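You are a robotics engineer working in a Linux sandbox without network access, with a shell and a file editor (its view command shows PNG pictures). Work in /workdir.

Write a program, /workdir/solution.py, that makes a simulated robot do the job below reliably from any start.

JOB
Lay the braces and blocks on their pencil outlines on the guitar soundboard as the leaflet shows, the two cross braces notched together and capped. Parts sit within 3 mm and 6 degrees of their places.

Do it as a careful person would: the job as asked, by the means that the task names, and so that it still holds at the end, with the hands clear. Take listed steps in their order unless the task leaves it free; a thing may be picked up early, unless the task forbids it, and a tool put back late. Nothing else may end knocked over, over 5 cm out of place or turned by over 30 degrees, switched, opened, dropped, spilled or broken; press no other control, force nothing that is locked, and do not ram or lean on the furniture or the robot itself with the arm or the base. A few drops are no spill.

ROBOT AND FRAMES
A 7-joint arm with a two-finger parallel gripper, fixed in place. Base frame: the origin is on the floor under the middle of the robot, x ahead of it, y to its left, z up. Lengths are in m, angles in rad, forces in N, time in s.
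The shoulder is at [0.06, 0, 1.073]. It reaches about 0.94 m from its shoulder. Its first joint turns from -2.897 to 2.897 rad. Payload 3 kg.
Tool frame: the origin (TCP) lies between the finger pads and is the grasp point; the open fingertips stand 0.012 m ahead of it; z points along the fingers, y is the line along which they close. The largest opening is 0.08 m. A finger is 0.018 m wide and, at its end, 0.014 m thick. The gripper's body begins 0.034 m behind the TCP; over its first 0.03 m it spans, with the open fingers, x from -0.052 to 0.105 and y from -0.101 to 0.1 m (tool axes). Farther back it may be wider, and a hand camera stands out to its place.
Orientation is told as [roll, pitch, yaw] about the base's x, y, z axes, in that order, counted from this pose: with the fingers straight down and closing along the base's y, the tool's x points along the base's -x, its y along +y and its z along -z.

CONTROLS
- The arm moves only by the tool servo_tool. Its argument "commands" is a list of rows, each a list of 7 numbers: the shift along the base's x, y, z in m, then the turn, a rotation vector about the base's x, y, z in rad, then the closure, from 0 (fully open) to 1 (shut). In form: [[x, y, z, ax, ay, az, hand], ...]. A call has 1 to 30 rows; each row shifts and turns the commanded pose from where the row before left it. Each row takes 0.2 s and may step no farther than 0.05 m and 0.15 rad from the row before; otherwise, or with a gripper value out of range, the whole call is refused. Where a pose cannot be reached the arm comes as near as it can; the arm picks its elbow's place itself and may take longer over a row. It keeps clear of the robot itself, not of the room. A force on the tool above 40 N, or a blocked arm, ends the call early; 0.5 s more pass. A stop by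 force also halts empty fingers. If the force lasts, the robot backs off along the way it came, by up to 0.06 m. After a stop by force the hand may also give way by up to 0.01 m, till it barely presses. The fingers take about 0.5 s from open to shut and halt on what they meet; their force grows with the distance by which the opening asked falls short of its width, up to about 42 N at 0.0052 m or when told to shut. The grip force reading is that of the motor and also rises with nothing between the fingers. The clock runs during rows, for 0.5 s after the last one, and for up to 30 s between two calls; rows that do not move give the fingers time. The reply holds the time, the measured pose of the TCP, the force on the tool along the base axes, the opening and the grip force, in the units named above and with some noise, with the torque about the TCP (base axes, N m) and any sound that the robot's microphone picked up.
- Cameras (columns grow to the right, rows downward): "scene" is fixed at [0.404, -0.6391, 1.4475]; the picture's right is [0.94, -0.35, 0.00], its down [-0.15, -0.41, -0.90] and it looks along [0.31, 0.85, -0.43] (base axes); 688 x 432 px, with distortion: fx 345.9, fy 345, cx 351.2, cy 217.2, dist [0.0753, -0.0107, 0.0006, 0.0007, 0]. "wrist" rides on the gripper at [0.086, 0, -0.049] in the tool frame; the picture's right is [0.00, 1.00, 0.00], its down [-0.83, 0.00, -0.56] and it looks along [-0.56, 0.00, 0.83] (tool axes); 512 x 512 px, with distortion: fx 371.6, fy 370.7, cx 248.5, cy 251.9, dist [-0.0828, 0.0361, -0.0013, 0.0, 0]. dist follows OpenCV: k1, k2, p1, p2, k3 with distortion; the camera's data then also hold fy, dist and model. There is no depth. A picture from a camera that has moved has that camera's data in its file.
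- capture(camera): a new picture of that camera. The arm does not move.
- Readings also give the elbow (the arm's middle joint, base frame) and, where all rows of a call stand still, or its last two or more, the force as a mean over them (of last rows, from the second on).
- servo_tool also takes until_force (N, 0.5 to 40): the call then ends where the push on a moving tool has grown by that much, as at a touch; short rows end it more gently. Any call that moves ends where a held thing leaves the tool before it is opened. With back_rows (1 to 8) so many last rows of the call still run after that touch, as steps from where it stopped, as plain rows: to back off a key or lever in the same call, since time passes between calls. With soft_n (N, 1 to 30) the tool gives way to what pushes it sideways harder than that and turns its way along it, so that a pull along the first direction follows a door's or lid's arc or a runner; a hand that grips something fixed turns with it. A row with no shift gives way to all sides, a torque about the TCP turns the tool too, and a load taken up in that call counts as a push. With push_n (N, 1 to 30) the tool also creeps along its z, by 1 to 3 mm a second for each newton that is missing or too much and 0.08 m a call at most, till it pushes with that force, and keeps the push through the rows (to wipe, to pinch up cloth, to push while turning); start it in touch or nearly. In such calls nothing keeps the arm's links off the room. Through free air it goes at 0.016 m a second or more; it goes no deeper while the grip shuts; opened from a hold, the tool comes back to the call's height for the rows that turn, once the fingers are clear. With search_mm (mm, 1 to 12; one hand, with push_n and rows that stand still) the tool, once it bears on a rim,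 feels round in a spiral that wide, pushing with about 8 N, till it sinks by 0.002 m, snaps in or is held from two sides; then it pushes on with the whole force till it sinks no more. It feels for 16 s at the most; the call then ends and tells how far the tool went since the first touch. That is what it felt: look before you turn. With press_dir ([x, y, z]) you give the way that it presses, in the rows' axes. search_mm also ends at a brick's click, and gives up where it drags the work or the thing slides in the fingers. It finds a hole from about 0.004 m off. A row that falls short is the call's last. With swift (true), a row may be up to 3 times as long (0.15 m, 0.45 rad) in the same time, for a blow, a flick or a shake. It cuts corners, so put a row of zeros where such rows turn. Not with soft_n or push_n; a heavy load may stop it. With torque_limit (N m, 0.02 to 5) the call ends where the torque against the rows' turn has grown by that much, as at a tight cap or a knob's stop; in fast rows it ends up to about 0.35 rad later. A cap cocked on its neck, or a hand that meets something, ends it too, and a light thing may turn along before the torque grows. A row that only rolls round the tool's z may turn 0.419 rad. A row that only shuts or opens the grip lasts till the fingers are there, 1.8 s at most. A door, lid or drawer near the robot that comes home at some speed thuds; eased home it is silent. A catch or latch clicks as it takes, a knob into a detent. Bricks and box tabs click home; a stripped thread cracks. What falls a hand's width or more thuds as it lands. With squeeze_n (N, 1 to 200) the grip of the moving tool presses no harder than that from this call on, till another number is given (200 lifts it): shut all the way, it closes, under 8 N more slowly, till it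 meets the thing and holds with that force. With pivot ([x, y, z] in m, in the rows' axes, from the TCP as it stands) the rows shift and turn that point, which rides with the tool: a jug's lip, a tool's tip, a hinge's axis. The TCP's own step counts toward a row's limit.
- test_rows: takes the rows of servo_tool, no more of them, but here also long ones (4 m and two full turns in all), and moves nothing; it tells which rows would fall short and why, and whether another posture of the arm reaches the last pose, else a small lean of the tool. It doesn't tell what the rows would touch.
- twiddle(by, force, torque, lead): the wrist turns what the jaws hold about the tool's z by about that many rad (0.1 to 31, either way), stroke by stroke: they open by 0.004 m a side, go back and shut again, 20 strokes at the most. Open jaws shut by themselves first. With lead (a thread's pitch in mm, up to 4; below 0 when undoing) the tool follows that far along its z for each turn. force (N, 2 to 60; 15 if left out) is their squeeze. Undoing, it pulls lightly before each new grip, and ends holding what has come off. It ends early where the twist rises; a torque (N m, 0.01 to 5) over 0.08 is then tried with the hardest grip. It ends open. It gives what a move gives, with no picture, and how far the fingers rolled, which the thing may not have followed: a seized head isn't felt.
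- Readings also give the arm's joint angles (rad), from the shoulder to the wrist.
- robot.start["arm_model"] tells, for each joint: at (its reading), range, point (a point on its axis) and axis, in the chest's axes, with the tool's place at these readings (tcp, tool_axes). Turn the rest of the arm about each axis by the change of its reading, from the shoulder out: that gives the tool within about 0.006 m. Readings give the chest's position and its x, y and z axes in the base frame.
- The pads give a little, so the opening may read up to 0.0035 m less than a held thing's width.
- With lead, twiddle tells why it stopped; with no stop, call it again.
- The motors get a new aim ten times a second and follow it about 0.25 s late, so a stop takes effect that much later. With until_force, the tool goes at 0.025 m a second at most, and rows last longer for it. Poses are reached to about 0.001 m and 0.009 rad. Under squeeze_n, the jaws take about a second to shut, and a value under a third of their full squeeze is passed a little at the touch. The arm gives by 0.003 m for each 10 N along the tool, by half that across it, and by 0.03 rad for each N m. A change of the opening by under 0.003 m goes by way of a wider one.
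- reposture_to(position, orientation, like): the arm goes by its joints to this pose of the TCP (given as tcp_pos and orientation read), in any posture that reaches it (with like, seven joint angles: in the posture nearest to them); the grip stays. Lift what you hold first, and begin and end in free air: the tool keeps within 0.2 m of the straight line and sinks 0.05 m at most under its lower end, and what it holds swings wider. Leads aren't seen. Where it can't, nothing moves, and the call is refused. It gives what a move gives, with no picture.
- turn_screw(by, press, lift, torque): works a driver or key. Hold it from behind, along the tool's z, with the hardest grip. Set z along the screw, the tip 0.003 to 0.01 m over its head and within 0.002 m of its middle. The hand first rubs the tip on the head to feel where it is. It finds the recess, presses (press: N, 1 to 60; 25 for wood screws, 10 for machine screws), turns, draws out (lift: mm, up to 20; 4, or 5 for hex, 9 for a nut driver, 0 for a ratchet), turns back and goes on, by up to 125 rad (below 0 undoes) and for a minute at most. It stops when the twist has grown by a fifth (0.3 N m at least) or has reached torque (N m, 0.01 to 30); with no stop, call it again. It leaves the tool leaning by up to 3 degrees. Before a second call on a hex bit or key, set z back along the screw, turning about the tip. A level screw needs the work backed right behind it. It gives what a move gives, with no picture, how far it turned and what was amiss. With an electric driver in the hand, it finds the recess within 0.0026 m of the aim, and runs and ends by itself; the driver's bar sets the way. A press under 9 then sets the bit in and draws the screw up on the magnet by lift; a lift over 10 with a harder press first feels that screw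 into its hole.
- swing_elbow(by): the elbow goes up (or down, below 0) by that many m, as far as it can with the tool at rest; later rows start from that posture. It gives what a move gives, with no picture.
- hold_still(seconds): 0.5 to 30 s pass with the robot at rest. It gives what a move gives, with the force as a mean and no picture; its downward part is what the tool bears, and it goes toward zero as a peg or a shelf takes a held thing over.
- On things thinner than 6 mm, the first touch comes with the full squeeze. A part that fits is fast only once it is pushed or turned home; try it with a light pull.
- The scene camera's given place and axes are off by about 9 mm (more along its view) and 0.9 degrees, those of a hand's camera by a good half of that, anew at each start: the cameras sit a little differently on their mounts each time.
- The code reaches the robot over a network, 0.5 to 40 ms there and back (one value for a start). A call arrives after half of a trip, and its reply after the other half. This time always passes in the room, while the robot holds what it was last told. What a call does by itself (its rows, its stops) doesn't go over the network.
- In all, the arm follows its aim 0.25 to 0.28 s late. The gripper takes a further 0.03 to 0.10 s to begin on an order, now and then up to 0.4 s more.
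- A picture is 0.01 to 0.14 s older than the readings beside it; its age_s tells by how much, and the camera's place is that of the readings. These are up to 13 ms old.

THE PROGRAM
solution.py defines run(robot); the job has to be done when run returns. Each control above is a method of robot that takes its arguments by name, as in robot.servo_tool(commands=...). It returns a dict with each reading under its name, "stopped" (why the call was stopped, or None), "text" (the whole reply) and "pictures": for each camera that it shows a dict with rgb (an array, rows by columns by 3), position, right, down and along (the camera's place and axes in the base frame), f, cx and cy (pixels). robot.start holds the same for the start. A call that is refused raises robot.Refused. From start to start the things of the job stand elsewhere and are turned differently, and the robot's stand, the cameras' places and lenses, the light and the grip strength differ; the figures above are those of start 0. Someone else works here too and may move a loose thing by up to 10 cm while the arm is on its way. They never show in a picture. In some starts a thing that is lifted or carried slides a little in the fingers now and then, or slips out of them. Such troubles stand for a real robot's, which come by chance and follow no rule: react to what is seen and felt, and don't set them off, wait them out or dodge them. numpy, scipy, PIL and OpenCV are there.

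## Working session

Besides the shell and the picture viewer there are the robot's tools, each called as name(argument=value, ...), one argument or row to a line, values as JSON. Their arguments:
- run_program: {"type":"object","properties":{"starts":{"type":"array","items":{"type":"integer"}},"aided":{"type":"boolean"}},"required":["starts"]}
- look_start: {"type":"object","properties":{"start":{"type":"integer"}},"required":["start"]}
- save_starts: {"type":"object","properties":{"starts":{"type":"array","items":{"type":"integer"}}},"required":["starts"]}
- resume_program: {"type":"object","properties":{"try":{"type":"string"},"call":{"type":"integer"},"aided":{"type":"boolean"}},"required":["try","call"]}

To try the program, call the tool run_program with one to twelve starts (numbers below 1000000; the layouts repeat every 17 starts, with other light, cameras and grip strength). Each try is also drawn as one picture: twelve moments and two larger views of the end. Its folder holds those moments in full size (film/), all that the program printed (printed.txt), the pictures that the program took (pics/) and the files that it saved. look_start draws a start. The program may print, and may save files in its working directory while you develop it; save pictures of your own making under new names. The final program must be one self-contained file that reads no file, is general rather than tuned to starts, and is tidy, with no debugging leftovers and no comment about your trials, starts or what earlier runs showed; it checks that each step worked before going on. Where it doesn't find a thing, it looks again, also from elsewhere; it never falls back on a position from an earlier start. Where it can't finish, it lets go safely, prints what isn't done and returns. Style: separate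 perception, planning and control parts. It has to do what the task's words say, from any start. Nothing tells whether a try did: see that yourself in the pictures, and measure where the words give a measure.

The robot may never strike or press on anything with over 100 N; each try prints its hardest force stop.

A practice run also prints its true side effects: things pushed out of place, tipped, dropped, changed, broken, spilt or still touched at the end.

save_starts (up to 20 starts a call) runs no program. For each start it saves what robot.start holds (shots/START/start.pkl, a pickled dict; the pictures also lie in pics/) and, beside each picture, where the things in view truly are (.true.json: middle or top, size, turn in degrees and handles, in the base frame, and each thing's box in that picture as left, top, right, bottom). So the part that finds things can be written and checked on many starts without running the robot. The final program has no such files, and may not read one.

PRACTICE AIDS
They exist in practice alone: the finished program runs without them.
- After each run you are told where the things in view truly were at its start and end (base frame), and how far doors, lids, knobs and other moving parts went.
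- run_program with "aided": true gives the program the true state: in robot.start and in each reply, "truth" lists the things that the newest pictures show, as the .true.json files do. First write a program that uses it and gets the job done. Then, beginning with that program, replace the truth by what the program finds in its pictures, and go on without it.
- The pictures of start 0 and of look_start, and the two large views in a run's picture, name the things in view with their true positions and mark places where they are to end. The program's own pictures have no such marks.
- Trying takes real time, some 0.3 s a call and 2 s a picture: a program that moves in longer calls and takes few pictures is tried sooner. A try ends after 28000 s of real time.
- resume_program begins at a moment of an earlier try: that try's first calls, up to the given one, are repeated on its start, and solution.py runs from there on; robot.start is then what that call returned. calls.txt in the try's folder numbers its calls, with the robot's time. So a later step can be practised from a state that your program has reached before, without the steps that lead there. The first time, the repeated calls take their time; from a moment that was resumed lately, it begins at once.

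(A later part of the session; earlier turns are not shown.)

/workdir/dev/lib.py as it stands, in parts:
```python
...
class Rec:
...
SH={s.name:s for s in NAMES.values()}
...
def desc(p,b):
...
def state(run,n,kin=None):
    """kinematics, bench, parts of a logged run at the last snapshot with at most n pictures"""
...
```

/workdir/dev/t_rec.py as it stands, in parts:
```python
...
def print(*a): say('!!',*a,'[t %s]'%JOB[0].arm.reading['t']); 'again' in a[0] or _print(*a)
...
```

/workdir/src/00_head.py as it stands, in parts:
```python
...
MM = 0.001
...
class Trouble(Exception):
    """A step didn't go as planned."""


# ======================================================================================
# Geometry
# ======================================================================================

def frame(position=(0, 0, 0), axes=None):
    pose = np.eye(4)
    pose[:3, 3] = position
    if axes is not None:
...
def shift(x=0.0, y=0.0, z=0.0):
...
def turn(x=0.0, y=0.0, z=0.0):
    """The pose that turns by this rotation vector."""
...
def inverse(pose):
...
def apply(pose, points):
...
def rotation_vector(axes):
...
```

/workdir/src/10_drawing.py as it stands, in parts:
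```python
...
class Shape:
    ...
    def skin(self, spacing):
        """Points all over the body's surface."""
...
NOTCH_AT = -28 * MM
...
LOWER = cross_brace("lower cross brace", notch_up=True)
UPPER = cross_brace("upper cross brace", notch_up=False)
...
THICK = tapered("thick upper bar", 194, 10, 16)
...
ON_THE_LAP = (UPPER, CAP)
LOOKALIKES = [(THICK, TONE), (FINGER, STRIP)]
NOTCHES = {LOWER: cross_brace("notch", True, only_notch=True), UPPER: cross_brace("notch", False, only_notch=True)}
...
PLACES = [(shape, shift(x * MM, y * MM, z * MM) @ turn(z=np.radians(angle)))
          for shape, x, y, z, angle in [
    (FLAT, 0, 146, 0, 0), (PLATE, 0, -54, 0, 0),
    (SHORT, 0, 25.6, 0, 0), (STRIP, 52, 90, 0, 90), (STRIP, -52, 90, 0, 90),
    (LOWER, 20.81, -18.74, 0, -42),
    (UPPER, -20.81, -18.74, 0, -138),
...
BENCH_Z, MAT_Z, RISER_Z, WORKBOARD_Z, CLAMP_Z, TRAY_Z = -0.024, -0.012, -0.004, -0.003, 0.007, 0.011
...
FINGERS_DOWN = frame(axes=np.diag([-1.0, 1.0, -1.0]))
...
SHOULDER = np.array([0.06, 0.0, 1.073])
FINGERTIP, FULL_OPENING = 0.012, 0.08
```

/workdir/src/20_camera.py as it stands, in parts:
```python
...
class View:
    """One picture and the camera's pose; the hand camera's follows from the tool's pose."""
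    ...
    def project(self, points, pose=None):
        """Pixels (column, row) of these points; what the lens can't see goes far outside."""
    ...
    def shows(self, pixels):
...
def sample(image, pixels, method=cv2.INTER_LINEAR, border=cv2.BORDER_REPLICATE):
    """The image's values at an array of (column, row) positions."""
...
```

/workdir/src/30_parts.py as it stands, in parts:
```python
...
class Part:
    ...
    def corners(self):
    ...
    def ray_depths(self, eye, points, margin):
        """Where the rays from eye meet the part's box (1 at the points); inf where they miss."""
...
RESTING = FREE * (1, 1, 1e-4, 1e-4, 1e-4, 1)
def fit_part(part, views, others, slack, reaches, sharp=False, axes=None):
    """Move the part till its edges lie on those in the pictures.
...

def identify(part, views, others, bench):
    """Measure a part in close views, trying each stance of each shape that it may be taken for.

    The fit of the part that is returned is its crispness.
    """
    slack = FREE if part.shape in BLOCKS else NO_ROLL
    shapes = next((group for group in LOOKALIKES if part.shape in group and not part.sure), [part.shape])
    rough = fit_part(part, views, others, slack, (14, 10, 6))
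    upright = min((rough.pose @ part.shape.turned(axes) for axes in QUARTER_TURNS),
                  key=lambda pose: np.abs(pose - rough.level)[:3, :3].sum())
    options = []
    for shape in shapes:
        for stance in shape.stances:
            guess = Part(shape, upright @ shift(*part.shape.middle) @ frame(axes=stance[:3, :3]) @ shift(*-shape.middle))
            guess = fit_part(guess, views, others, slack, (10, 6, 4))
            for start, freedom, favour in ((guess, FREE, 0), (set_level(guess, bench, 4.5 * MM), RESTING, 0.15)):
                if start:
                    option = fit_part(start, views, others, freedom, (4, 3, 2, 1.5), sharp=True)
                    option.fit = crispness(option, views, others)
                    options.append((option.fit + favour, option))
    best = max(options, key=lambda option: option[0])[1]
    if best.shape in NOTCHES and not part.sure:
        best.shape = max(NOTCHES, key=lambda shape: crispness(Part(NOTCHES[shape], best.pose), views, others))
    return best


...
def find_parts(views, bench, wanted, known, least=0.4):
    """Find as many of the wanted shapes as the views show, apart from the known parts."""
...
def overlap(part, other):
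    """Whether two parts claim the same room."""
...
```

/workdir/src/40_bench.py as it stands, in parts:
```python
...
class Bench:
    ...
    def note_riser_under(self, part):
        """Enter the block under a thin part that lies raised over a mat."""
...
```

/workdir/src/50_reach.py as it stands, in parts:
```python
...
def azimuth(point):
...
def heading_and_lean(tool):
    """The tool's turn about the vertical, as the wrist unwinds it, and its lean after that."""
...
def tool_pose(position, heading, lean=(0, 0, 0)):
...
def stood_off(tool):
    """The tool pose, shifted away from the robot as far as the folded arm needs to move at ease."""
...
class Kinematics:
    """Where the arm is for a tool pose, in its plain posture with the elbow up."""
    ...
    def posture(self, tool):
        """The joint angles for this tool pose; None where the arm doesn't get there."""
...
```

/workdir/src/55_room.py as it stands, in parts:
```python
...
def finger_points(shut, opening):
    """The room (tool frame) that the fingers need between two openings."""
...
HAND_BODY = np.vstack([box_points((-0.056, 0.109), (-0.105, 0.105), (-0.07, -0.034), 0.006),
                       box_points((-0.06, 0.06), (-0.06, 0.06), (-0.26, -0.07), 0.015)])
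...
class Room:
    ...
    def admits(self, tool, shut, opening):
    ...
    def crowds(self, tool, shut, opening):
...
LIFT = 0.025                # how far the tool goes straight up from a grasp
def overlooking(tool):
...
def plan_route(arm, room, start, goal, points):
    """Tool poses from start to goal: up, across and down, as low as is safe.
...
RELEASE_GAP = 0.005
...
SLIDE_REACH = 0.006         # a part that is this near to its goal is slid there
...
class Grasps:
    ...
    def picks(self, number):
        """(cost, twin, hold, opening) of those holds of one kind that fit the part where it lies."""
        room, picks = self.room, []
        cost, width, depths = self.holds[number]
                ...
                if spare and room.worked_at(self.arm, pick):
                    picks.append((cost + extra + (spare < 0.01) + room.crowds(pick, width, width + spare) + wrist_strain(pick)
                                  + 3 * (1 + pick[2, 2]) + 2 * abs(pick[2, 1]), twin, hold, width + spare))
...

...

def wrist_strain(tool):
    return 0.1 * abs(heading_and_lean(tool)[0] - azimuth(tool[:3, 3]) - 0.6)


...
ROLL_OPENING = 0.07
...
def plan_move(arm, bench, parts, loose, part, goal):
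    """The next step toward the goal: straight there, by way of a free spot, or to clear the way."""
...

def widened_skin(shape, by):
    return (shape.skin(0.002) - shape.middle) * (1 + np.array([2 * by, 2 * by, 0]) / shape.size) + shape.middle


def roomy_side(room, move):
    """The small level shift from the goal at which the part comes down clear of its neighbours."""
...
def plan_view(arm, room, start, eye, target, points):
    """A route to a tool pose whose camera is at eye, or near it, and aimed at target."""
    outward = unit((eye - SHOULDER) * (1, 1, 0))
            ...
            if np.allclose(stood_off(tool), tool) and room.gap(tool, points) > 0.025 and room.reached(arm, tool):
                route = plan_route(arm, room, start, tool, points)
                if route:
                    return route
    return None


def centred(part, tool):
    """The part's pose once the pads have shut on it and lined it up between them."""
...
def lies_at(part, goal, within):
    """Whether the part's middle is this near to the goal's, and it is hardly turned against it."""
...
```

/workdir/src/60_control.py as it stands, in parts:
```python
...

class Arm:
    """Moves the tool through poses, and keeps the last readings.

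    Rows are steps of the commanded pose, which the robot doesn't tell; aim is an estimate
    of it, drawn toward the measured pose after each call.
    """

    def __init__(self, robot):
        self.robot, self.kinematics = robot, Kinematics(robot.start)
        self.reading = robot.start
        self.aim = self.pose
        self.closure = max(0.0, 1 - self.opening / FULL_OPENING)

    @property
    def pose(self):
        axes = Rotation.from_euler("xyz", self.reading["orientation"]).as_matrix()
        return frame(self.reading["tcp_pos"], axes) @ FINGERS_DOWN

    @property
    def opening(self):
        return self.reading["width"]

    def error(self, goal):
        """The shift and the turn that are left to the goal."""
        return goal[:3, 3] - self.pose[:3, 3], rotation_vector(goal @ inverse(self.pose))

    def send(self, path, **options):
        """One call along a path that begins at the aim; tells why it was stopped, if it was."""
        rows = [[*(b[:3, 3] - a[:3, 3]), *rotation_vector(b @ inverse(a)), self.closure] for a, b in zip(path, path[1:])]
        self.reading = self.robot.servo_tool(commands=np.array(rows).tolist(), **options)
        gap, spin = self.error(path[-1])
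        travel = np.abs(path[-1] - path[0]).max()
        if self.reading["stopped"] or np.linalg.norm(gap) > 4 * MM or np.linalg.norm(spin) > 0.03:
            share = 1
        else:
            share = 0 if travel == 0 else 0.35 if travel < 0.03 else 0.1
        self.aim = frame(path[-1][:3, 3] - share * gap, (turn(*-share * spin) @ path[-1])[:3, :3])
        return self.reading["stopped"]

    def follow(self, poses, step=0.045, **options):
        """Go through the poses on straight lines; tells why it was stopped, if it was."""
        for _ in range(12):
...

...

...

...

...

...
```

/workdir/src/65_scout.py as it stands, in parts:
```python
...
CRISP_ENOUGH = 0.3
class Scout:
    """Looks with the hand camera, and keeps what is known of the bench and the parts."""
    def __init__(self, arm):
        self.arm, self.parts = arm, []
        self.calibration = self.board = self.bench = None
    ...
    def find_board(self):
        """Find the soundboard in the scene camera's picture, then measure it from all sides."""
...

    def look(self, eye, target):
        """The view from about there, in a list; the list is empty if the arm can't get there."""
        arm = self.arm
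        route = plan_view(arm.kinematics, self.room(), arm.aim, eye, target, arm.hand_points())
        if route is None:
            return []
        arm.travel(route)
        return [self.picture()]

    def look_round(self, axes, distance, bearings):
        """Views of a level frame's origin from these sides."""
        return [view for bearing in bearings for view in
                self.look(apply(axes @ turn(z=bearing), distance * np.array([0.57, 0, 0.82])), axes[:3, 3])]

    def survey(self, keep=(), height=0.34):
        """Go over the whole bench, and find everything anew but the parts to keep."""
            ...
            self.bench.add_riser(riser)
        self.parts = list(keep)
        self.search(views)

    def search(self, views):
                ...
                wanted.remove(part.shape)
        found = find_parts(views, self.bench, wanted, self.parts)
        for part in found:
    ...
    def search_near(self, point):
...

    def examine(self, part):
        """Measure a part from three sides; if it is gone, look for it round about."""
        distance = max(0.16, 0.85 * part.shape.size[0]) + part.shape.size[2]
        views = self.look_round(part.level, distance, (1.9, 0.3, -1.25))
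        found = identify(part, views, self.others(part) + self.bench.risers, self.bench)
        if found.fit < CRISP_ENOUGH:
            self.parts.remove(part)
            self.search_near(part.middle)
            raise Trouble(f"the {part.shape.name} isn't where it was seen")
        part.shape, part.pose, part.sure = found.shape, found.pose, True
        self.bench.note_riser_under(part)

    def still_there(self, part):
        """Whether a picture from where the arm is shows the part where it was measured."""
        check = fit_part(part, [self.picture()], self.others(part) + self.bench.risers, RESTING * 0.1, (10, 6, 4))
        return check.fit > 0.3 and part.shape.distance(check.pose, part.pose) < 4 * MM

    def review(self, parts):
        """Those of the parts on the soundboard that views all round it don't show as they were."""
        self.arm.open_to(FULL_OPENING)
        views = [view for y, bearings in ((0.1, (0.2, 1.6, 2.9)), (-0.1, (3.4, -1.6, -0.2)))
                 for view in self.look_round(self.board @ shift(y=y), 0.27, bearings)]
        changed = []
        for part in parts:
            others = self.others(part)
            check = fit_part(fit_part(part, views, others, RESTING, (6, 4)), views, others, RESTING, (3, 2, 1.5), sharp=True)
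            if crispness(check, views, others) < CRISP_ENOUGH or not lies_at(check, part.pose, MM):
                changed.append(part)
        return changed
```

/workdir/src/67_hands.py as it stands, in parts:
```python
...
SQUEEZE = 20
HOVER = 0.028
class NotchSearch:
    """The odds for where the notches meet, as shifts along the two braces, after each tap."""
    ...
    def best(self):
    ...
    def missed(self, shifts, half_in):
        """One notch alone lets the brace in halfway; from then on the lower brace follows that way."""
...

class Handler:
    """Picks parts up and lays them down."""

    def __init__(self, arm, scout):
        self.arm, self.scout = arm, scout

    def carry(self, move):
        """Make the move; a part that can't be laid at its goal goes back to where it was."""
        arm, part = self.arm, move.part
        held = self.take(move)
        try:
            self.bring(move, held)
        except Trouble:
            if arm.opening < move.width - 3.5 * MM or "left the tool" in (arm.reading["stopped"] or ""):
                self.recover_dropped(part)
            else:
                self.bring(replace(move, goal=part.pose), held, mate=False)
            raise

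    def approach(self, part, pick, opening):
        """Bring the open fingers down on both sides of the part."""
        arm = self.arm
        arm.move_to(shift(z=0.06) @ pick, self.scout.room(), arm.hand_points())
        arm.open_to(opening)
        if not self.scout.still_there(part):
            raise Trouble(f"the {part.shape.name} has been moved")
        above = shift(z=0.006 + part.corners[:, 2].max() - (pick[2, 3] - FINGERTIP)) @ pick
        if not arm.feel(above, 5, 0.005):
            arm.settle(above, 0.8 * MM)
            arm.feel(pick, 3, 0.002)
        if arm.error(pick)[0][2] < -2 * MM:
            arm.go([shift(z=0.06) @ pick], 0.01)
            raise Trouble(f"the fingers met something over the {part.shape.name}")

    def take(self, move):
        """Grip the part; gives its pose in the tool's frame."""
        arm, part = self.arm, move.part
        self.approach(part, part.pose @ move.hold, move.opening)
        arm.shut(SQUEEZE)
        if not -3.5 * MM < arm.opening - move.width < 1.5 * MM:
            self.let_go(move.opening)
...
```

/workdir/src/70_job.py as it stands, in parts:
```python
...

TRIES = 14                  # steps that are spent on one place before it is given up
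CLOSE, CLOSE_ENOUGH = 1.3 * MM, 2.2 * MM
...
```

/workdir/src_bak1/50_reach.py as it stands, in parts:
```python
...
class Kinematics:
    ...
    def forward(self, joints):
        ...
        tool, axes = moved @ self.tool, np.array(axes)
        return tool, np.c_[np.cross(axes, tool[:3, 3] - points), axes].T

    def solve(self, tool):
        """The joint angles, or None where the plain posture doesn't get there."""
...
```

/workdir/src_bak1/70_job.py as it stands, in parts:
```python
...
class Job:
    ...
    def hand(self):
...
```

```bash
cd /workdir && cat > dev/edit.py <<'E'
def sub(f,a,b,n=1):
    s=open(f).read(); assert s.count(a)>=1,(f,a); open(f,'w').write(s.replace(a,b) if n==0 else s.replace(a,b,n))
def between(f,a,z,new):
    s=open(f).read(); i=s.index(a); j=s.index(z,i) if z else len(s); open(f,'w').write(s[:i]+new+s[j:])
E
python3 - <<'E'
exec(open('/workdir/dev/edit.py').read())
f='src/55_room.py'
sub(f,'''def wrist_strain(tool):
    return 0.1 * abs(heading_and_lean(tool)[0] - azimuth(tool[:3, 3]) - 0.6)''','''def strain(tool):
    """The cost of a wrist that is wound far round, and of an arm that is tightly folded."""
    lifted = shift(z=LIFT) @ tool
    return 0.1 * abs(heading_and_lean(tool)[0] - azimuth(tool[:3, 3]) - 0.6) + 120 * np.linalg.norm(stood_off(lifted) - lifted)''')
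sub(f,'wrist_strain','strain',0)
sub('src/00_head.py','''    """A step didn't go as planned."""
''','''    """A step didn't go as planned."""


class FellShort(Trouble):
    """The arm didn't get to a pose."""


class Dropped(Trouble):
    """A part has slipped out of the fingers."""
''')
f='src/60_control.py'
between(f,'class Arm:',None,'''class Arm:
    """Moves the tool through poses, and keeps the last readings.

    Rows are steps of the commanded pose, which the robot doesn't tell; aim is an estimate
    of it, drawn toward the measured pose after each call.
    """

    def __init__(self, robot):
        self.robot, self.kinematics = robot, Kinematics(robot.start)
        self.reading = robot.start
        self.aim = self.pose
        self.closure = max(0.0, 1 - self.opening / FULL_OPENING)
        self.held_width = None

    @property
    def pose(self):
        axes = Rotation.from_euler("xyz", self.reading["orientation"]).as_matrix()
        return frame(self.reading["tcp_pos"], axes) @ FINGERS_DOWN

    @property
    def opening(self):
        return self.reading["width"]

    def error(self, goal):
        """The shift and the turn that are left to the goal."""
        return goal[:3, 3] - self.pose[:3, 3], rotation_vector(goal @ inverse(self.pose))

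    def send(self, path, **options):
        """One call along a path that begins at the aim; tells why it was stopped, if it was."""
        rows = [[*(b[:3, 3] - a[:3, 3]), *rotation_vector(b @ inverse(a)), self.closure] for a, b in zip(path, path[1:])]
        self.reading = self.robot.servo_tool(commands=np.array(rows).tolist(), **options)
        stopped, (gap, spin) = self.reading["stopped"], self.error(path[-1])
        travel = np.abs(path[-1] - path[0]).max()
        if stopped or np.linalg.norm(gap) > 4 * MM or np.linalg.norm(spin) > 0.03:
            share = 1
        else:
            share = 0 if travel == 0 else 0.35 if travel < 0.03 else 0.1
        self.aim = frame(path[-1][:3, 3] - share * gap, (turn(*-share * spin) @ path[-1])[:3, :3])
        if self.held_width and ("left the tool" in (stopped or "") or self.opening < 0.4 * self.held_width):
            self.held_width = None
            raise Dropped("the part slipped out of the fingers")
        return stopped

    def follow(self, poses, step=0.045, **options):
        """Go through the poses on straight lines; tells why it was stopped, if it was."""
        for _ in range(12):
            path, reached = [self.aim], 0
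            for pose in poses:
                path += between(path[-1], pose, step)
                reached += len(path) <= 31
            stopped = self.send(path[:31], **options)
            poses = poses[reached:]
            if stopped or not poses:
                return stopped
        raise FellShort("the arm makes no headway")

    def go(self, poses, step=0.045):
        """Move through free air."""
        for last_try in (False, True):
            stopped = self.follow(poses, step)
            if stopped:
                raise Trouble(f"the arm was stopped: {stopped}")
            gap, spin = self.error(poses[-1])
            if np.linalg.norm(gap) < 0.008 and np.linalg.norm(spin) < 0.06:
                return
            if last_try or np.linalg.norm(gap) > 0.04:
                self.kinematics.missed += poses[-1:] * (not self.tangled)
                raise FellShort("the arm fell short")
            poses = poses[-1:]

    def rise(self, height, step=0.006):
        self.follow([shift(z=height) @ self.aim], step)

    def travel(self, route, step=0.045):
        """Go along a route leg by leg, keeping the elbow up."""
        for goal in route:
            legs = between(self.aim, goal, 0.35, 1.3)
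            for pose in legs if np.abs(goal - self.aim).max() > 0.003 else []:
                self.go([pose], step)
                _, shoulder, swing, elbow = self.reading["joint angles"][:4]
                if abs(swing) > 0.7 and abs(np.sin(swing) * shoulder) > 0.1 and elbow < 2.9:
                    self.try_to(self.robot.swing_elbow, by=0.3)

    def try_to(self, control, **arguments):
        """Call a control that changes the arm's posture; tells whether it was taken."""
        try:
            self.reading = control(**arguments)
        except self.robot.Refused:
            return False
        self.aim = self.pose
        return True

    @property
    def tangled(self):
        """Whether the joints have drifted far from the plain posture."""
        return abs(self.reading["joint angles"][2]) > 1.5

    def untangle(self, bearing):
        """Go up into free air, and into the plain posture over the bench at this bearing."""
        home = tool_pose(apply(turn(z=bearing), (0.42, 0, -0.07)) + SHOULDER, bearing + 0.5)
        self.rise(LIFT)
        self.follow([stood_off(shift(z=max(0, 0.95 - self.pose[2, 3])) @ self.aim)], 0.03)
        self.follow([shift(*home[:3, 3] - self.aim[:3, 3]) @ self.aim], 0.03)
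        if not self.try_to(self.robot.reposture_to, position=home[:3, 3].tolist(), orientation=[0, 0, bearing + 0.5],
                           like=self.kinematics.posture(home).tolist()):
            self.follow([home], 0.03)

    def settle(self, goal, within, tries=5):
        """The joints stick a little, so nudge the tool till it rests near enough."""
        for _ in range(tries):
            self.go([goal])
            gap, spin = self.error(goal)
            if np.abs(gap).max() < within and np.abs(spin).max() < 0.008:
                return

    def feel(self, goal, force, step=0.001):
        """Creep toward the goal till something bears on the tool; tells whether something did."""
        return self.follow([goal], step, until_force=force) is not None

    def open_to(self, opening):
        self.closure, self.held_width = float(np.clip(1 - opening / FULL_OPENING, 0, 1)), None
        self.send([self.aim] * 3)

    def shut(self, squeeze):
        self.closure = 1.0
        if self.send([self.aim] * 5, squeeze_n=squeeze):
            self.send([self.aim] * 5)
        self.held_width = self.opening

    def move_to(self, goal, room, points, step=0.045):
        """Travel to the goal over all that is in the room; points are what moves with the tool."""
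        for last_try in (False, True):
            if last_try or self.tangled:
                self.untangle(azimuth(room.bench.board[:3, 3]))
            route = plan_route(self.kinematics, room, self.aim, goal, points)
            try:
                if route is None:
                    raise FellShort("there is no way for the arm")
                return self.travel(route, step)
            except FellShort:
                if last_try:
                    raise

    def hand_points(self):
        return np.vstack([HAND_BODY, finger_points(0, round(self.opening, 2) + 0.005)])

    def picture(self):
        self.send([self.aim] * 2)
        return View(self.robot.capture(camera="wrist")["pictures"]["wrist"], self.pose, self.opening)


''')

f='src/65_scout.py'
sub(f,'self.arm, self.parts = arm, []','self.arm, self.parts, self.mirages = arm, [], []')
between(f,'    def look(self, eye, target):','    def look_round','''    def look(self, eye, target):
        """The view from about there, in a list; the list is empty if the arm can't get there."""
        arm, room = self.arm, self.room()
        tool = plan_view(arm.kinematics, room, arm.aim, eye, target, arm.hand_points())
        try:
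            if tool is not None:
                arm.move_to(tool, room, arm.hand_points())
                return [self.picture()]
        except FellShort:
            pass
        return []

''')
sub(f,'''        self.parts = list(keep)
''','''        self.parts, self.mirages = list(keep), []
''')
sub(f,'find_parts(views, self.bench, wanted, self.parts)','find_parts(views, self.bench, wanted, self.parts + self.mirages)')
between(f,'    def examine(self, part):','    def review','''    def examine(self, part):
        """Measure a part from three sides; if it is gone, look for it round about.

        What the wide views show again and the close ones don't bear out is a mirage.
        """
        distance = max(0.16, 0.85 * part.shape.size[0]) + part.shape.size[2]
        for _ in range(3):
            views = self.look_round(part.level, distance, (1.9, 0.3, -1.25))
            found = identify(part, views, self.others(part) + self.bench.risers, self.bench)
            if found.fit < CRISP_ENOUGH:
                break
            off_centre = np.linalg.norm(found.middle - part.middle) > 0.015
            part.shape, part.pose, part.sure = found.shape, found.pose, not off_centre
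            if part.sure:
                return self.bench.note_riser_under(part)
        self.parts.remove(part)
        if any(overlap(part, other) for other in self.doubted):
            self.mirages.append(part)
        self.doubted.append(part)
        self.search_near(part.middle)
        raise Trouble(f"the {part.shape.name} isn't where it was seen")

    def still_there(self, part):
        """Whether a picture from where the arm is shows the part where it was measured."""
        views, others = [self.picture()], self.others(part) + self.bench.risers
        check = fit_part(part, views, others, RESTING * 0.1, (10, 6, 4))
        return check.fit > 0.3 and part.shape.distance(slid_into_place(check, views, others).pose, part.pose) < 4 * MM

''')
sub(f,'self.arm, self.parts, self.mirages = arm, [], []','self.arm, self.parts, self.doubted, self.mirages = arm, [], [], []')
sub(f,'self.parts, self.mirages = list(keep), []','self.parts, self.doubted, self.mirages = list(keep), [], []')
sub('src/55_room.py','''    """A route to a tool pose whose camera is at eye, or near it, and aimed at target."""''','''    """A tool pose whose camera is at eye, or near it, and aimed at target; None if the arm gets to none."""''')
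sub('src/55_room.py','''                route = plan_route(arm, room, start, tool, points)
                if route:
                    return route
''','''                return tool
''')

f='src/30_parts.py'
sub(f,'''def identify(part, views, others, bench):''','''def slid_into_place(part, views, others):
    """The part, shifted along its length if its wood is plainly seen to lie farther along."""
    length, step = part.shape.size[0], 2 * MM
    count = round(length / step)
    spine = apply(part.pose, np.outer(np.arange(3 * count + 1) * step - 1.5 * length, (1, 0, 0)) + (0, 0, 1.5 * MM))
    votes = np.zeros(len(spine))
    for view in views:
        pixels = view.project(spine)
        shown = view.shows(pixels)
        for other in others:
            shown &= other.ray_depths(view.pose[:3, 3], spine, MM) > (1e6 if other.shape.tone == part.shape.tone else 1)
        votes += shown * (2 * sample(view.masks[part.shape.tone], pixels) - 1)
    offsets = np.arange(-count, count + 1) * step
    scores = np.convolve(np.clip(votes, -1, 1), np.ones(count + 1), "valid") * step - 0.02 * np.abs(offsets)
    if part.shape.tone != "spruce" or scores.max() < scores[count] + 0.008:
        return part
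    return replace(part, pose=part.pose @ shift(offsets[scores.argmax()]))


def identify(part, views, others, bench):''')
sub(f,'''    rough = fit_part(part, views, others, slack, (14, 10, 6))
''','''    rough = slid_into_place(fit_part(part, views, others, slack, (14, 10, 6)), views, others)
''')

f='src/67_hands.py'
between(f,'class Handler:',None,'''class Handler:
    """Picks parts up and lays them down."""

    def __init__(self, arm, scout):
        self.arm, self.scout = arm, scout

    def carry(self, move):
        """Make the move; a part that can't be laid at its goal goes back to where it was."""
        part = move.part
        held = self.take(move)
        try:
            try:
                self.bring(move, held)
            except Dropped:
                raise
            except Trouble:
                self.put_back(move, held)
                raise
        except Dropped:
            spot = self.arm.pose[:3, 3]
            self.scout.parts.remove(part)
            self.arm.rise(0.05)
            self.scout.search_near(spot)
            raise

    def approach(self, part, pick, opening):
        """Bring the open fingers down on both sides of the part."""
        arm = self.arm
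        arm.move_to(overlooking(pick), self.scout.room(), arm.hand_points())
        arm.open_to(opening)
        if not self.scout.still_there(part):
            raise Trouble(f"the {part.shape.name} has been moved")
        if not np.allclose(overlooking(pick)[:2], pick[:2]):
            arm.go([shift(z=LIFT) @ pick], 0.005)
        depth = part.corners[:, 2].max() - apply(pick, finger_points(opening, opening))[:, 2].min()
        above = shift(z=min(0.006 + depth, arm.pose[2, 3] - pick[2, 3])) @ pick
        if not arm.feel(above, 5, 0.005):
            arm.settle(above, 0.8 * MM)
            arm.feel(pick, 3, 0.002)
        if arm.error(pick)[0][2] < -2 * MM:
            arm.rise(LIFT)
            raise Trouble(f"the fingers met something over the {part.shape.name}")

    def take(self, move):
        """Grip the part; gives its pose in the tool's frame."""
        arm, part = self.arm, move.part
        self.approach(part, part.pose @ move.hold, move.opening)
        arm.shut(SQUEEZE)
        if not -3.5 * MM < arm.opening - move.width < 1.5 * MM:
            self.let_go(move.opening)
            raise Trouble(f"the fingers didn't shut on the {part.shape.name}")
        return inverse(arm.pose) @ centred(part, arm.pose)

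    def bring(self, move, held):
        arm, part, room = self.arm, move.part, self.scout.room(without=move.part)
        place = move.goal @ inverse(held)
        lower = next((other for other in self.scout.parts if part.shape is UPPER and other.shape is LOWER
                      and np.linalg.norm(lap(other.pose) - lap(move.goal)) < SLIDE_REACH), None)
        if lies_at(part, move.goal, SLIDE_REACH):
            self.slide(place)
        elif lower:
            over = shift(*(lap(lower.pose) - lap(move.goal))[:2]) @ place
            self.lift_to(shift(z=HOVER) @ over, room, held, part)
            self.mate(over, np.array([move.goal[:3, 0], lower.pose[:3, 0]]))
            self.slide(place)
        else:
            aside = roomy_side(room, move)
            self.lift_to(shift(z=HOVER) @ aside @ place, room, held, part)
            self.set_down(place, aside)
        part.pose = shift(z=move.goal[2, 3] - (arm.pose @ held)[2, 3]) @ arm.pose @ held
        if lower:
            lower.pose = shift(*(lap(part.pose) - lap(lower.pose))[:2]) @ lower.pose
        spare = next((s for s in (0.012, 0.008) if room.admits(place, move.width, move.width + s + 0.002)
                      and not room.crowds(place, move.width, move.width + s)), RELEASE_GAP)
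        self.let_go(move.width + spare)

    def put_back(self, move, held):
        """Set the held part down where it was taken, or failing that, right under the hand."""
        arm, part = self.arm, move.part
        place = part.pose @ inverse(held)
        try:
            self.lift_to(shift(z=HOVER) @ place, self.scout.room(without=part), held, part)
        except FellShort:
            place = shift(z=self.scout.board[2, 3] + BENCH_Z - (arm.pose @ held)[2, 3]) @ arm.pose
        arm.feel(shift(z=-0.006) @ place, 2.5, 0.002)
        part.pose = arm.pose @ held
        self.let_go(move.opening)

    def lift_to(self, goal, room, held, part):
        arm = self.arm
        arm.rise(LIFT, 0.005)
        arm.move_to(goal, room, np.vstack([arm.hand_points(), apply(held, part.shape.skin(0.003))]), 0.03)

    def set_down(self, place, aside):
        arm = self.arm
        touched = arm.feel(shift(z=0.005) @ aside @ place, 3, 0.002)
        for _ in range(4):
            height = arm.pose[2, 3] - place[2, 3] + 0.003 if touched else 0.005
            arm.settle(shift(z=height) @ place, 0.6 * MM)
            touched = arm.feel(shift(z=-0.006) @ place, 2.5)
            if np.abs(arm.error(place)[0][:2]).max() < 0.8 * MM:
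                break

    def slide(self, place):
        """Shift the held part to its place while it barely clears the soundboard."""
        arm = self.arm
        for _ in range(4):
            gap, spin = arm.error(place)
            if np.abs(gap[:2]).max() < 0.5 * MM and abs(spin[2]) < 0.01:
                break
            arm.settle(shift(z=1.5 * MM - gap[2]) @ place, 0.4 * MM)
            arm.feel(shift(z=-0.003) @ place, 2.5)

    def mate(self, place, directions):
        """Tap the upper cross brace on the lower one till both notches take."""
        arm, search, height = self.arm, NotchSearch(), HOVER - 0.006
        for _ in range(40):
            target = shift(*search.best() @ directions) @ place
            arm.settle(shift(z=height) @ target, 0.4 * MM, tries=4)
            arm.feel(shift(z=-0.003) @ target, 3)
            gap = -arm.error(place)[0]
            if gap[2] < 3.5 * MM:
                return
            search.missed(np.linalg.solve(directions[:, :2].T, gap[:2]), half_in=gap[2] < 12 * MM)
            height = gap[2] + 0.002
        raise Trouble("the notches don't meet")

    def roll(self, roll):
        arm, start = self.arm, roll.stroke[0]
        self.approach(roll.part, start, ROLL_OPENING)
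        arm.settle(start, 0.5 * MM)
        arm.go(roll.stroke[1:], 0.0015)
        roll.part.pose = roll.goal
        arm.go([shift(*(start - roll.stroke[1])[:3, 3]) @ arm.aim], 0.002)
        arm.rise(LIFT)

    def let_go(self, opening):
        self.arm.open_to(min(opening, FULL_OPENING))
        self.arm.rise(LIFT)


''')
sub('src/55_room.py','def widened_skin','''def lap(pose):
    """The foot of the notch of a cross brace in this pose."""
    return apply(pose, (NOTCH_AT, 0, 0))


def widened_skin''')

f='src/70_job.py'
between(f,'TRIES = 14',None,'''TRIES = 24                  # steps that are spent on one place before it is given up
CLOSE, CLOSE_ENOUGH = 1.3 * MM, 2.1 * MM


class Job:
    def __init__(self, robot):
        self.arm = Arm(robot)
        self.scout = Scout(self.arm)
        self.handler = Handler(self.arm, self.scout)
        self.laid = {}
        self.tries, self.layings = [0] * len(PLACES), [0] * len(PLACES)
        self.moves = self.surveys = 0

    def work(self):
        """Lay all parts, then look them over and put them right till nothing more needs moving."""
        self.scout.find_board()
        self.scout.survey()
        self.fill_places()
        for _ in range(5):
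            moves = self.moves
            self.review()
            self.fill_places()
            if self.moves == moves:
                return

    def fill_places(self):
        while (number := self.next_place()) is not None:
            self.tries[number] += 1
            try:
                self.step(number)
            except Trouble as trouble:
                print(f"Trying again: {trouble}.")
                if isinstance(trouble, Dropped):
                    self.review()
            self.laid = {n: part for n, part in self.laid.items() if part in self.scout.parts}

    def review(self):
        """Look the laid parts over; those that may have changed are no longer counted as laid."""
        changed = self.scout.review(list(self.laid.values())) if self.laid else []
        for number in [n for n, part in self.laid.items() if part in changed]:
            del self.laid[number]
            self.tries[number] = min(self.tries[number], TRIES - 2)

    def next_place(self):
        """The first open place in the leaflet's order that can be worked on."""
        for number, (shape, _) in enumerate(PLACES):
            if (number not in self.laid and self.tries[number] < TRIES
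                    and (shape not in ON_THE_LAP or number - 1 in self.laid)):
                return number
        return None

    def step(self, number):
        """Measure the part for this place, and move it on unless it lies there."""
        scout, (shape, place) = self.scout, PLACES[number]
        goal = scout.board @ place
        part = self.choose(number, goal)
        scout.examine(part)
        if part.shape is not shape:
            return
        if lies_at(part, goal, CLOSE if self.layings[number] < 2 else CLOSE_ENOUGH):
            self.laid[number], self.layings[number] = part, 2
            return
        measured = [part]
        while True:
            loose = [p for p in scout.parts if not any(p is q for n, q in self.laid.items() if n < number)]
            move = plan_move(self.arm.kinematics, scout.bench, scout.parts, loose, part, goal)
            if move is None:
                self.tries[number] += 5
                raise Trouble(f"there is no way to hold the {shape.name}")
            if move.part in measured:
                break
            scout.examine(move.part)
            measured.append(move.part)
        self.laid = {n: p for n, p in self.laid.items() if p is not move.part}
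        self.moves += 1
        (self.handler.roll if isinstance(move, Roll) else self.handler.carry)(move)
        self.layings[number] += lies_at(part, goal, SLIDE_REACH)

    def choose(self, number, goal):
        """The nearest loose part that is, or may be, of the place's shape; the bench is searched if none is known."""
        shape = PLACES[number][0]
        kin = next((group for group in (*LOOKALIKES, NOTCHES) if shape in group), ())
        for searched in (False, True):
            parts = [p for p in self.scout.parts if p not in self.laid.values()
                     and (p.shape is shape or p.shape in kin and not p.sure)
                     and not any(lies_at(p, self.scout.board @ place, SLIDE_REACH)
                                 for n, (other, place) in enumerate(PLACES) if n != number and other is p.shape)]
            if parts:
                return min(parts, key=lambda p: (p.shape is not shape, np.linalg.norm(p.middle - goal[:3, 3])))
            if not searched:
                self.surveys += 1
                self.scout.survey(self.laid.values(), 0.26 if self.surveys % 2 else 0.31)
        self.tries[number] += 5
        raise Trouble(f"no {shape.name} is in sight")


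def run(robot):
    job = Job(robot)
    try:
        job.work()
    except Trouble as trouble:
        print(f"Stopped: {trouble}.")
    undone = [shape.name for number, (shape, _) in enumerate(PLACES) if number not in job.laid]
    print("Not laid: " + ", ".join(undone) if undone else "All parts lie on their outlines.")
''')
E
cat > /tmp/a.py <<'E'
import sys; sys.path.insert(0,'/workdir/dev')
from lib import *
R,kin,b,parts=state('runs/013_start5',98)
p=[p for p in parts if p.shape is THICK][0]; others=[q for q in parts if q is not p]+b.risers
print(desc(p,b)); v=[R.view(97)]
c=fit_part(p,v,others,RESTING*0.1,(10,6,4)); print('still',c.fit,desc(slid_into_place(c,v,others),b))
f=identify(p,R.views('close98'),others,b); print(desc(f,b),f.fit)
# false slides over a whole run
for run in ('runs/013_start5','runs/013_start8','runs/013_start0'):
  R=Rec(run); n_all=0
  for n,ps,rs in R.r['states']:
    if n>=len(R.log): continue
    tag=R.tags[n]; parts=[Part(SH[m],p,sure=s) for m,p,s in ps]
    if tag.startswith('take') or tag.startswith('close'):
        vs=R.views(tag)[:1 if tag.startswith('take') else 3]
        aim=R.log[n]['tool'][:3,3] if tag.startswith('take') else np.mean([apply(v.pose,(0,0,(v.pose[2,3]-0.76)/-v.pose[2,2])) for v in vs],axis=0)
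        p=min(parts,key=lambda p:np.linalg.norm((p.middle-aim)[:2])); others=[q for q in parts if q is not p]
        c=fit_part(p,vs,others,RESTING*0.1,(10,6,4)); s=slid_into_place(c,vs,others); n_all+=1
        if s is not c: print(run,tag,p.shape.name,(s.middle-c.middle)*1e3)
  print(n_all)
E
python3 /tmp/a.py
```

```text
thick upper bar [ 111.1 -399.8   -4. ] up [-0. -0.  1.]
still 0.0 thick upper bar [ -71.1 -333.1   -4. ] up [-0. -0.  1.]
thick upper bar [  62.1 -391.3   -4. ] up [-0. -0.  1.] 0.6360633679675075
runs/013_start5 take97 thick upper bar [-182.154   66.752   -0.   ]
runs/013_start5 close98 thick upper bar [-49.084  17.168  -0.   ]
runs/013_start5 close101 thick upper bar [-43.281  15.58   -0.   ]
runs/013_start5 close104 thick upper bar [-37.647  13.517  -0.   ]
runs/013_start5 close107 thick upper bar [-37.65   13.507  -0.   ]
runs/013_start5 close110 thick upper bar [-33.885  12.158  -0.   ]
runs/013_start5 close113 thick upper bar [-37.616  13.601  -0.   ]
runs/013_start5 close116 thick upper bar [-37.641  13.533  -0.   ]
runs/013_start5 close119 thick upper bar [-33.857  12.236  -0.   ]
runs/013_start5 close122 thick upper bar [-33.87  12.2   -0.  ]
runs/013_start5 close125 thick upper bar [-31.988  11.524  -0.   ]
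runs/013_start5 close128 thick upper bar [-33.862  12.221  -0.   ]
runs/013_start5 close131 thick upper bar [-35.775  12.812  -0.   ]
runs/013_start5 close134 thick upper bar [-37.632  13.557  -0.   ]
72
56
82
```

```bash
cd /workdir && ls && wc -l src/* && cat dev/build.sh && cat dev/t_rec.py
```

```text
__pycache__
dev
pics
rec
runs
shots
solution.py
src
src_bak1
src_bak2
start0
tab.py
tab.txt
v
  134 src/00_head.py
  148 src/10_drawing.py
  237 src/20_camera.py
  332 src/30_parts.py
   87 src/40_bench.py
  101 src/50_reach.py
  416 src/55_room.py
  155 src/60_control.py
  141 src/65_scout.py
  175 src/67_hands.py
  108 src/70_job.py
 2034 total
#!/bin/bash
cd /workdir; cat src/*.py "$@" > solution.py; python3 -m py_compile solution.py
import pickle,time
np.set_printoptions(suppress=True,linewidth=190,precision=2)
LOG=[];TAG=['cal'];TRUTH=[[]];JOB=[None];VERB=[]
def say(*a):
    VERB.append(' '.join(map(str,a)))
def _picture(self):
    self.send([self.aim]*2)
    r=self.robot.capture(camera='wrist'); p=dict(r['pictures']['wrist'])
    TRUTH[0]=r.get('truth') or []
    LOG.append(dict(tag=TAG[0],pic=p,tool=self.pose,opening=self.opening,truth=r.get('truth'),joints=self.reading['joint angles'],aim=self.aim))
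    return View(p,self.pose,self.opening)
Arm.picture=_picture
def _wrap(cls,name,before=None,after=None):
    f=getattr(cls,name)
    def g(self,*a,**k):
        if before: before(self,*a,**k)
        r=f(self,*a,**k)
        if after: after(self,r,*a,**k)
        return r
    setattr(cls,name,g)
def _true(pt):
    if not TRUTH[0]: return None
    return min(TRUTH[0],key=lambda t:np.linalg.norm(np.array(t.get('centre',(9,9,9)))-pt))
def _tag(n): TAG[0]=n
def _loc(p,board):
    loc=inverse(board)@p.pose
    return '%s %s yaw %.1f tilt %.1f'%(p.shape.name,(apply(inverse(board),p.middle)*1e3).round(1),np.degrees(np.arctan2(loc[1,0],loc[0,0])),np.degrees(np.arccos(np.clip(loc[2,2],-1,1))))
STATES=[]
def _state(s): STATES.append((len(LOG),[(p.shape.name,p.pose,p.sure) for p in s.parts],[(r.shape.size,r.pose) for r in s.bench.risers]))
_wrap(Scout,'survey',lambda s,*a:_tag('survey%d'%len(LOG) if s.parts else 'survey'),lambda s,r,*a:(say('survey',len(s.parts),'parts'),_state(s)))
_wrap(Scout,'search_near',lambda s,*a:_tag('near%d'%len(LOG)),lambda s,r,*a:say('search_near',[_loc(p,s.board) for p in r]))
_wrap(Scout,'review',lambda s,*a:(_tag('review%d'%len(LOG)),_state(s)),lambda s,r,*a:say('review changed',[p.shape.name for p in r]))
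_identify=identify
FIT=[0]
def identify(*a):
    r=_identify(*a); FIT[0]=r.fit
    if r.fit<CRISP_ENOUGH: say('  poor fit %.2f'%r.fit,'pic',len(LOG))
    return r
def _ex(s,r,p):
    t=_true(p.middle)
    say('  examined',_loc(p,s.board),'fit %.2f'%FIT[0],'err',t and ((p.middle-t['centre'])*1e3).round(1),t and t['tilt'],'t',s.arm.reading['t'],'pic',len(LOG))
_wrap(Scout,'examine',lambda s,p:(_tag('close%d'%len(LOG)),_state(s)),_ex)
def _take(s,g):
    _tag('take%d'%len(LOG)); _state(s.scout)
    say('  take',g.part.shape.name,(g.hold[:3,3]*1e3).round(1),'lean %.0f/%.0f'%tuple(np.degrees(np.arccos(np.clip(-(p@g.hold)[2,2],-1,1))) for p in (g.part.pose,g.goal)),'open %.3f cost %.1f'%(g.opening,g.cost),'to',(apply(inverse(s.scout.board),g.goal[:3,3])*1e3).round(0))
HELD=[None]
def _inhand(s,what):
    if s.arm.robot.start.get('truth') and INHAND:
        s.arm.picture(); t=_true(apply(s.arm.pose,HELD[0])); say('    in hand',what,t['name'],((apply(inverse(s.arm.pose),t['centre'])-HELD[0])*1e3).round(1),'tilt',t['tilt'],'w %.1f'%(s.arm.opening*1e3))
INHAND=True
def _held(s,r,g):
    HELD[0]=apply(r,g.part.shape.middle); say('  held w %.1f f %.1f'%(s.arm.opening*1e3,s.arm.reading['grip_force']),(r[:3,3]*1e3).round(1))
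_wrap(Handler,'take',_take,_held)
_wrap(Handler,'set_down',lambda s,*a:_inhand(s,'hover'))
_wrap(Handler,'mate',lambda s,*a:_inhand(s,'hover'))
_wrap(Arm,'feel',None,lambda s,r,g,*a:say('   feel',r,(-s.error(g)[0]*1e3).round(2),np.degrees(-s.error(g)[1]).round(2),s.reading['wrist_force']))
_wrap(Arm,'send',None,lambda s,r,*a,**k:r and ('until_force' not in k or 'left' in r) and say('   STOP',r,s.reading['t'],s.reading['wrist_force']))
_wrap(Job,'step',lambda s,n:say('PLACE',n,PLACES[n][0].name))
_print=print
def print(*a): say('!!',*a,'[t %s]'%JOB[0].arm.reading['t']); 'again' in a[0] or _print(*a)
_wrap(Job,'__init__',None,lambda s,r,*a:JOB.__setitem__(0,s))
def dump():
    job=JOB[0]
    open('log.txt','w').write('\n'.join(VERB)+'\n')
    pickle.dump(dict(log=LOG,board=job.scout.board,truth=job.arm.robot.start.get('truth'),states=STATES,parts=[(p.shape.name,p.pose) for p in job.scout.parts]),open('rec.pkl','wb'))
    _print('tries',job.tries,'pics',len(LOG))
_run=run
def run(robot):
    try: _run(robot)
    finally: dump()
_wrap(Handler,'roll',lambda s,r:(_tag('roll%d'%len(LOG)),say('  ROLL',_loc(r.part,s.scout.board))))
```

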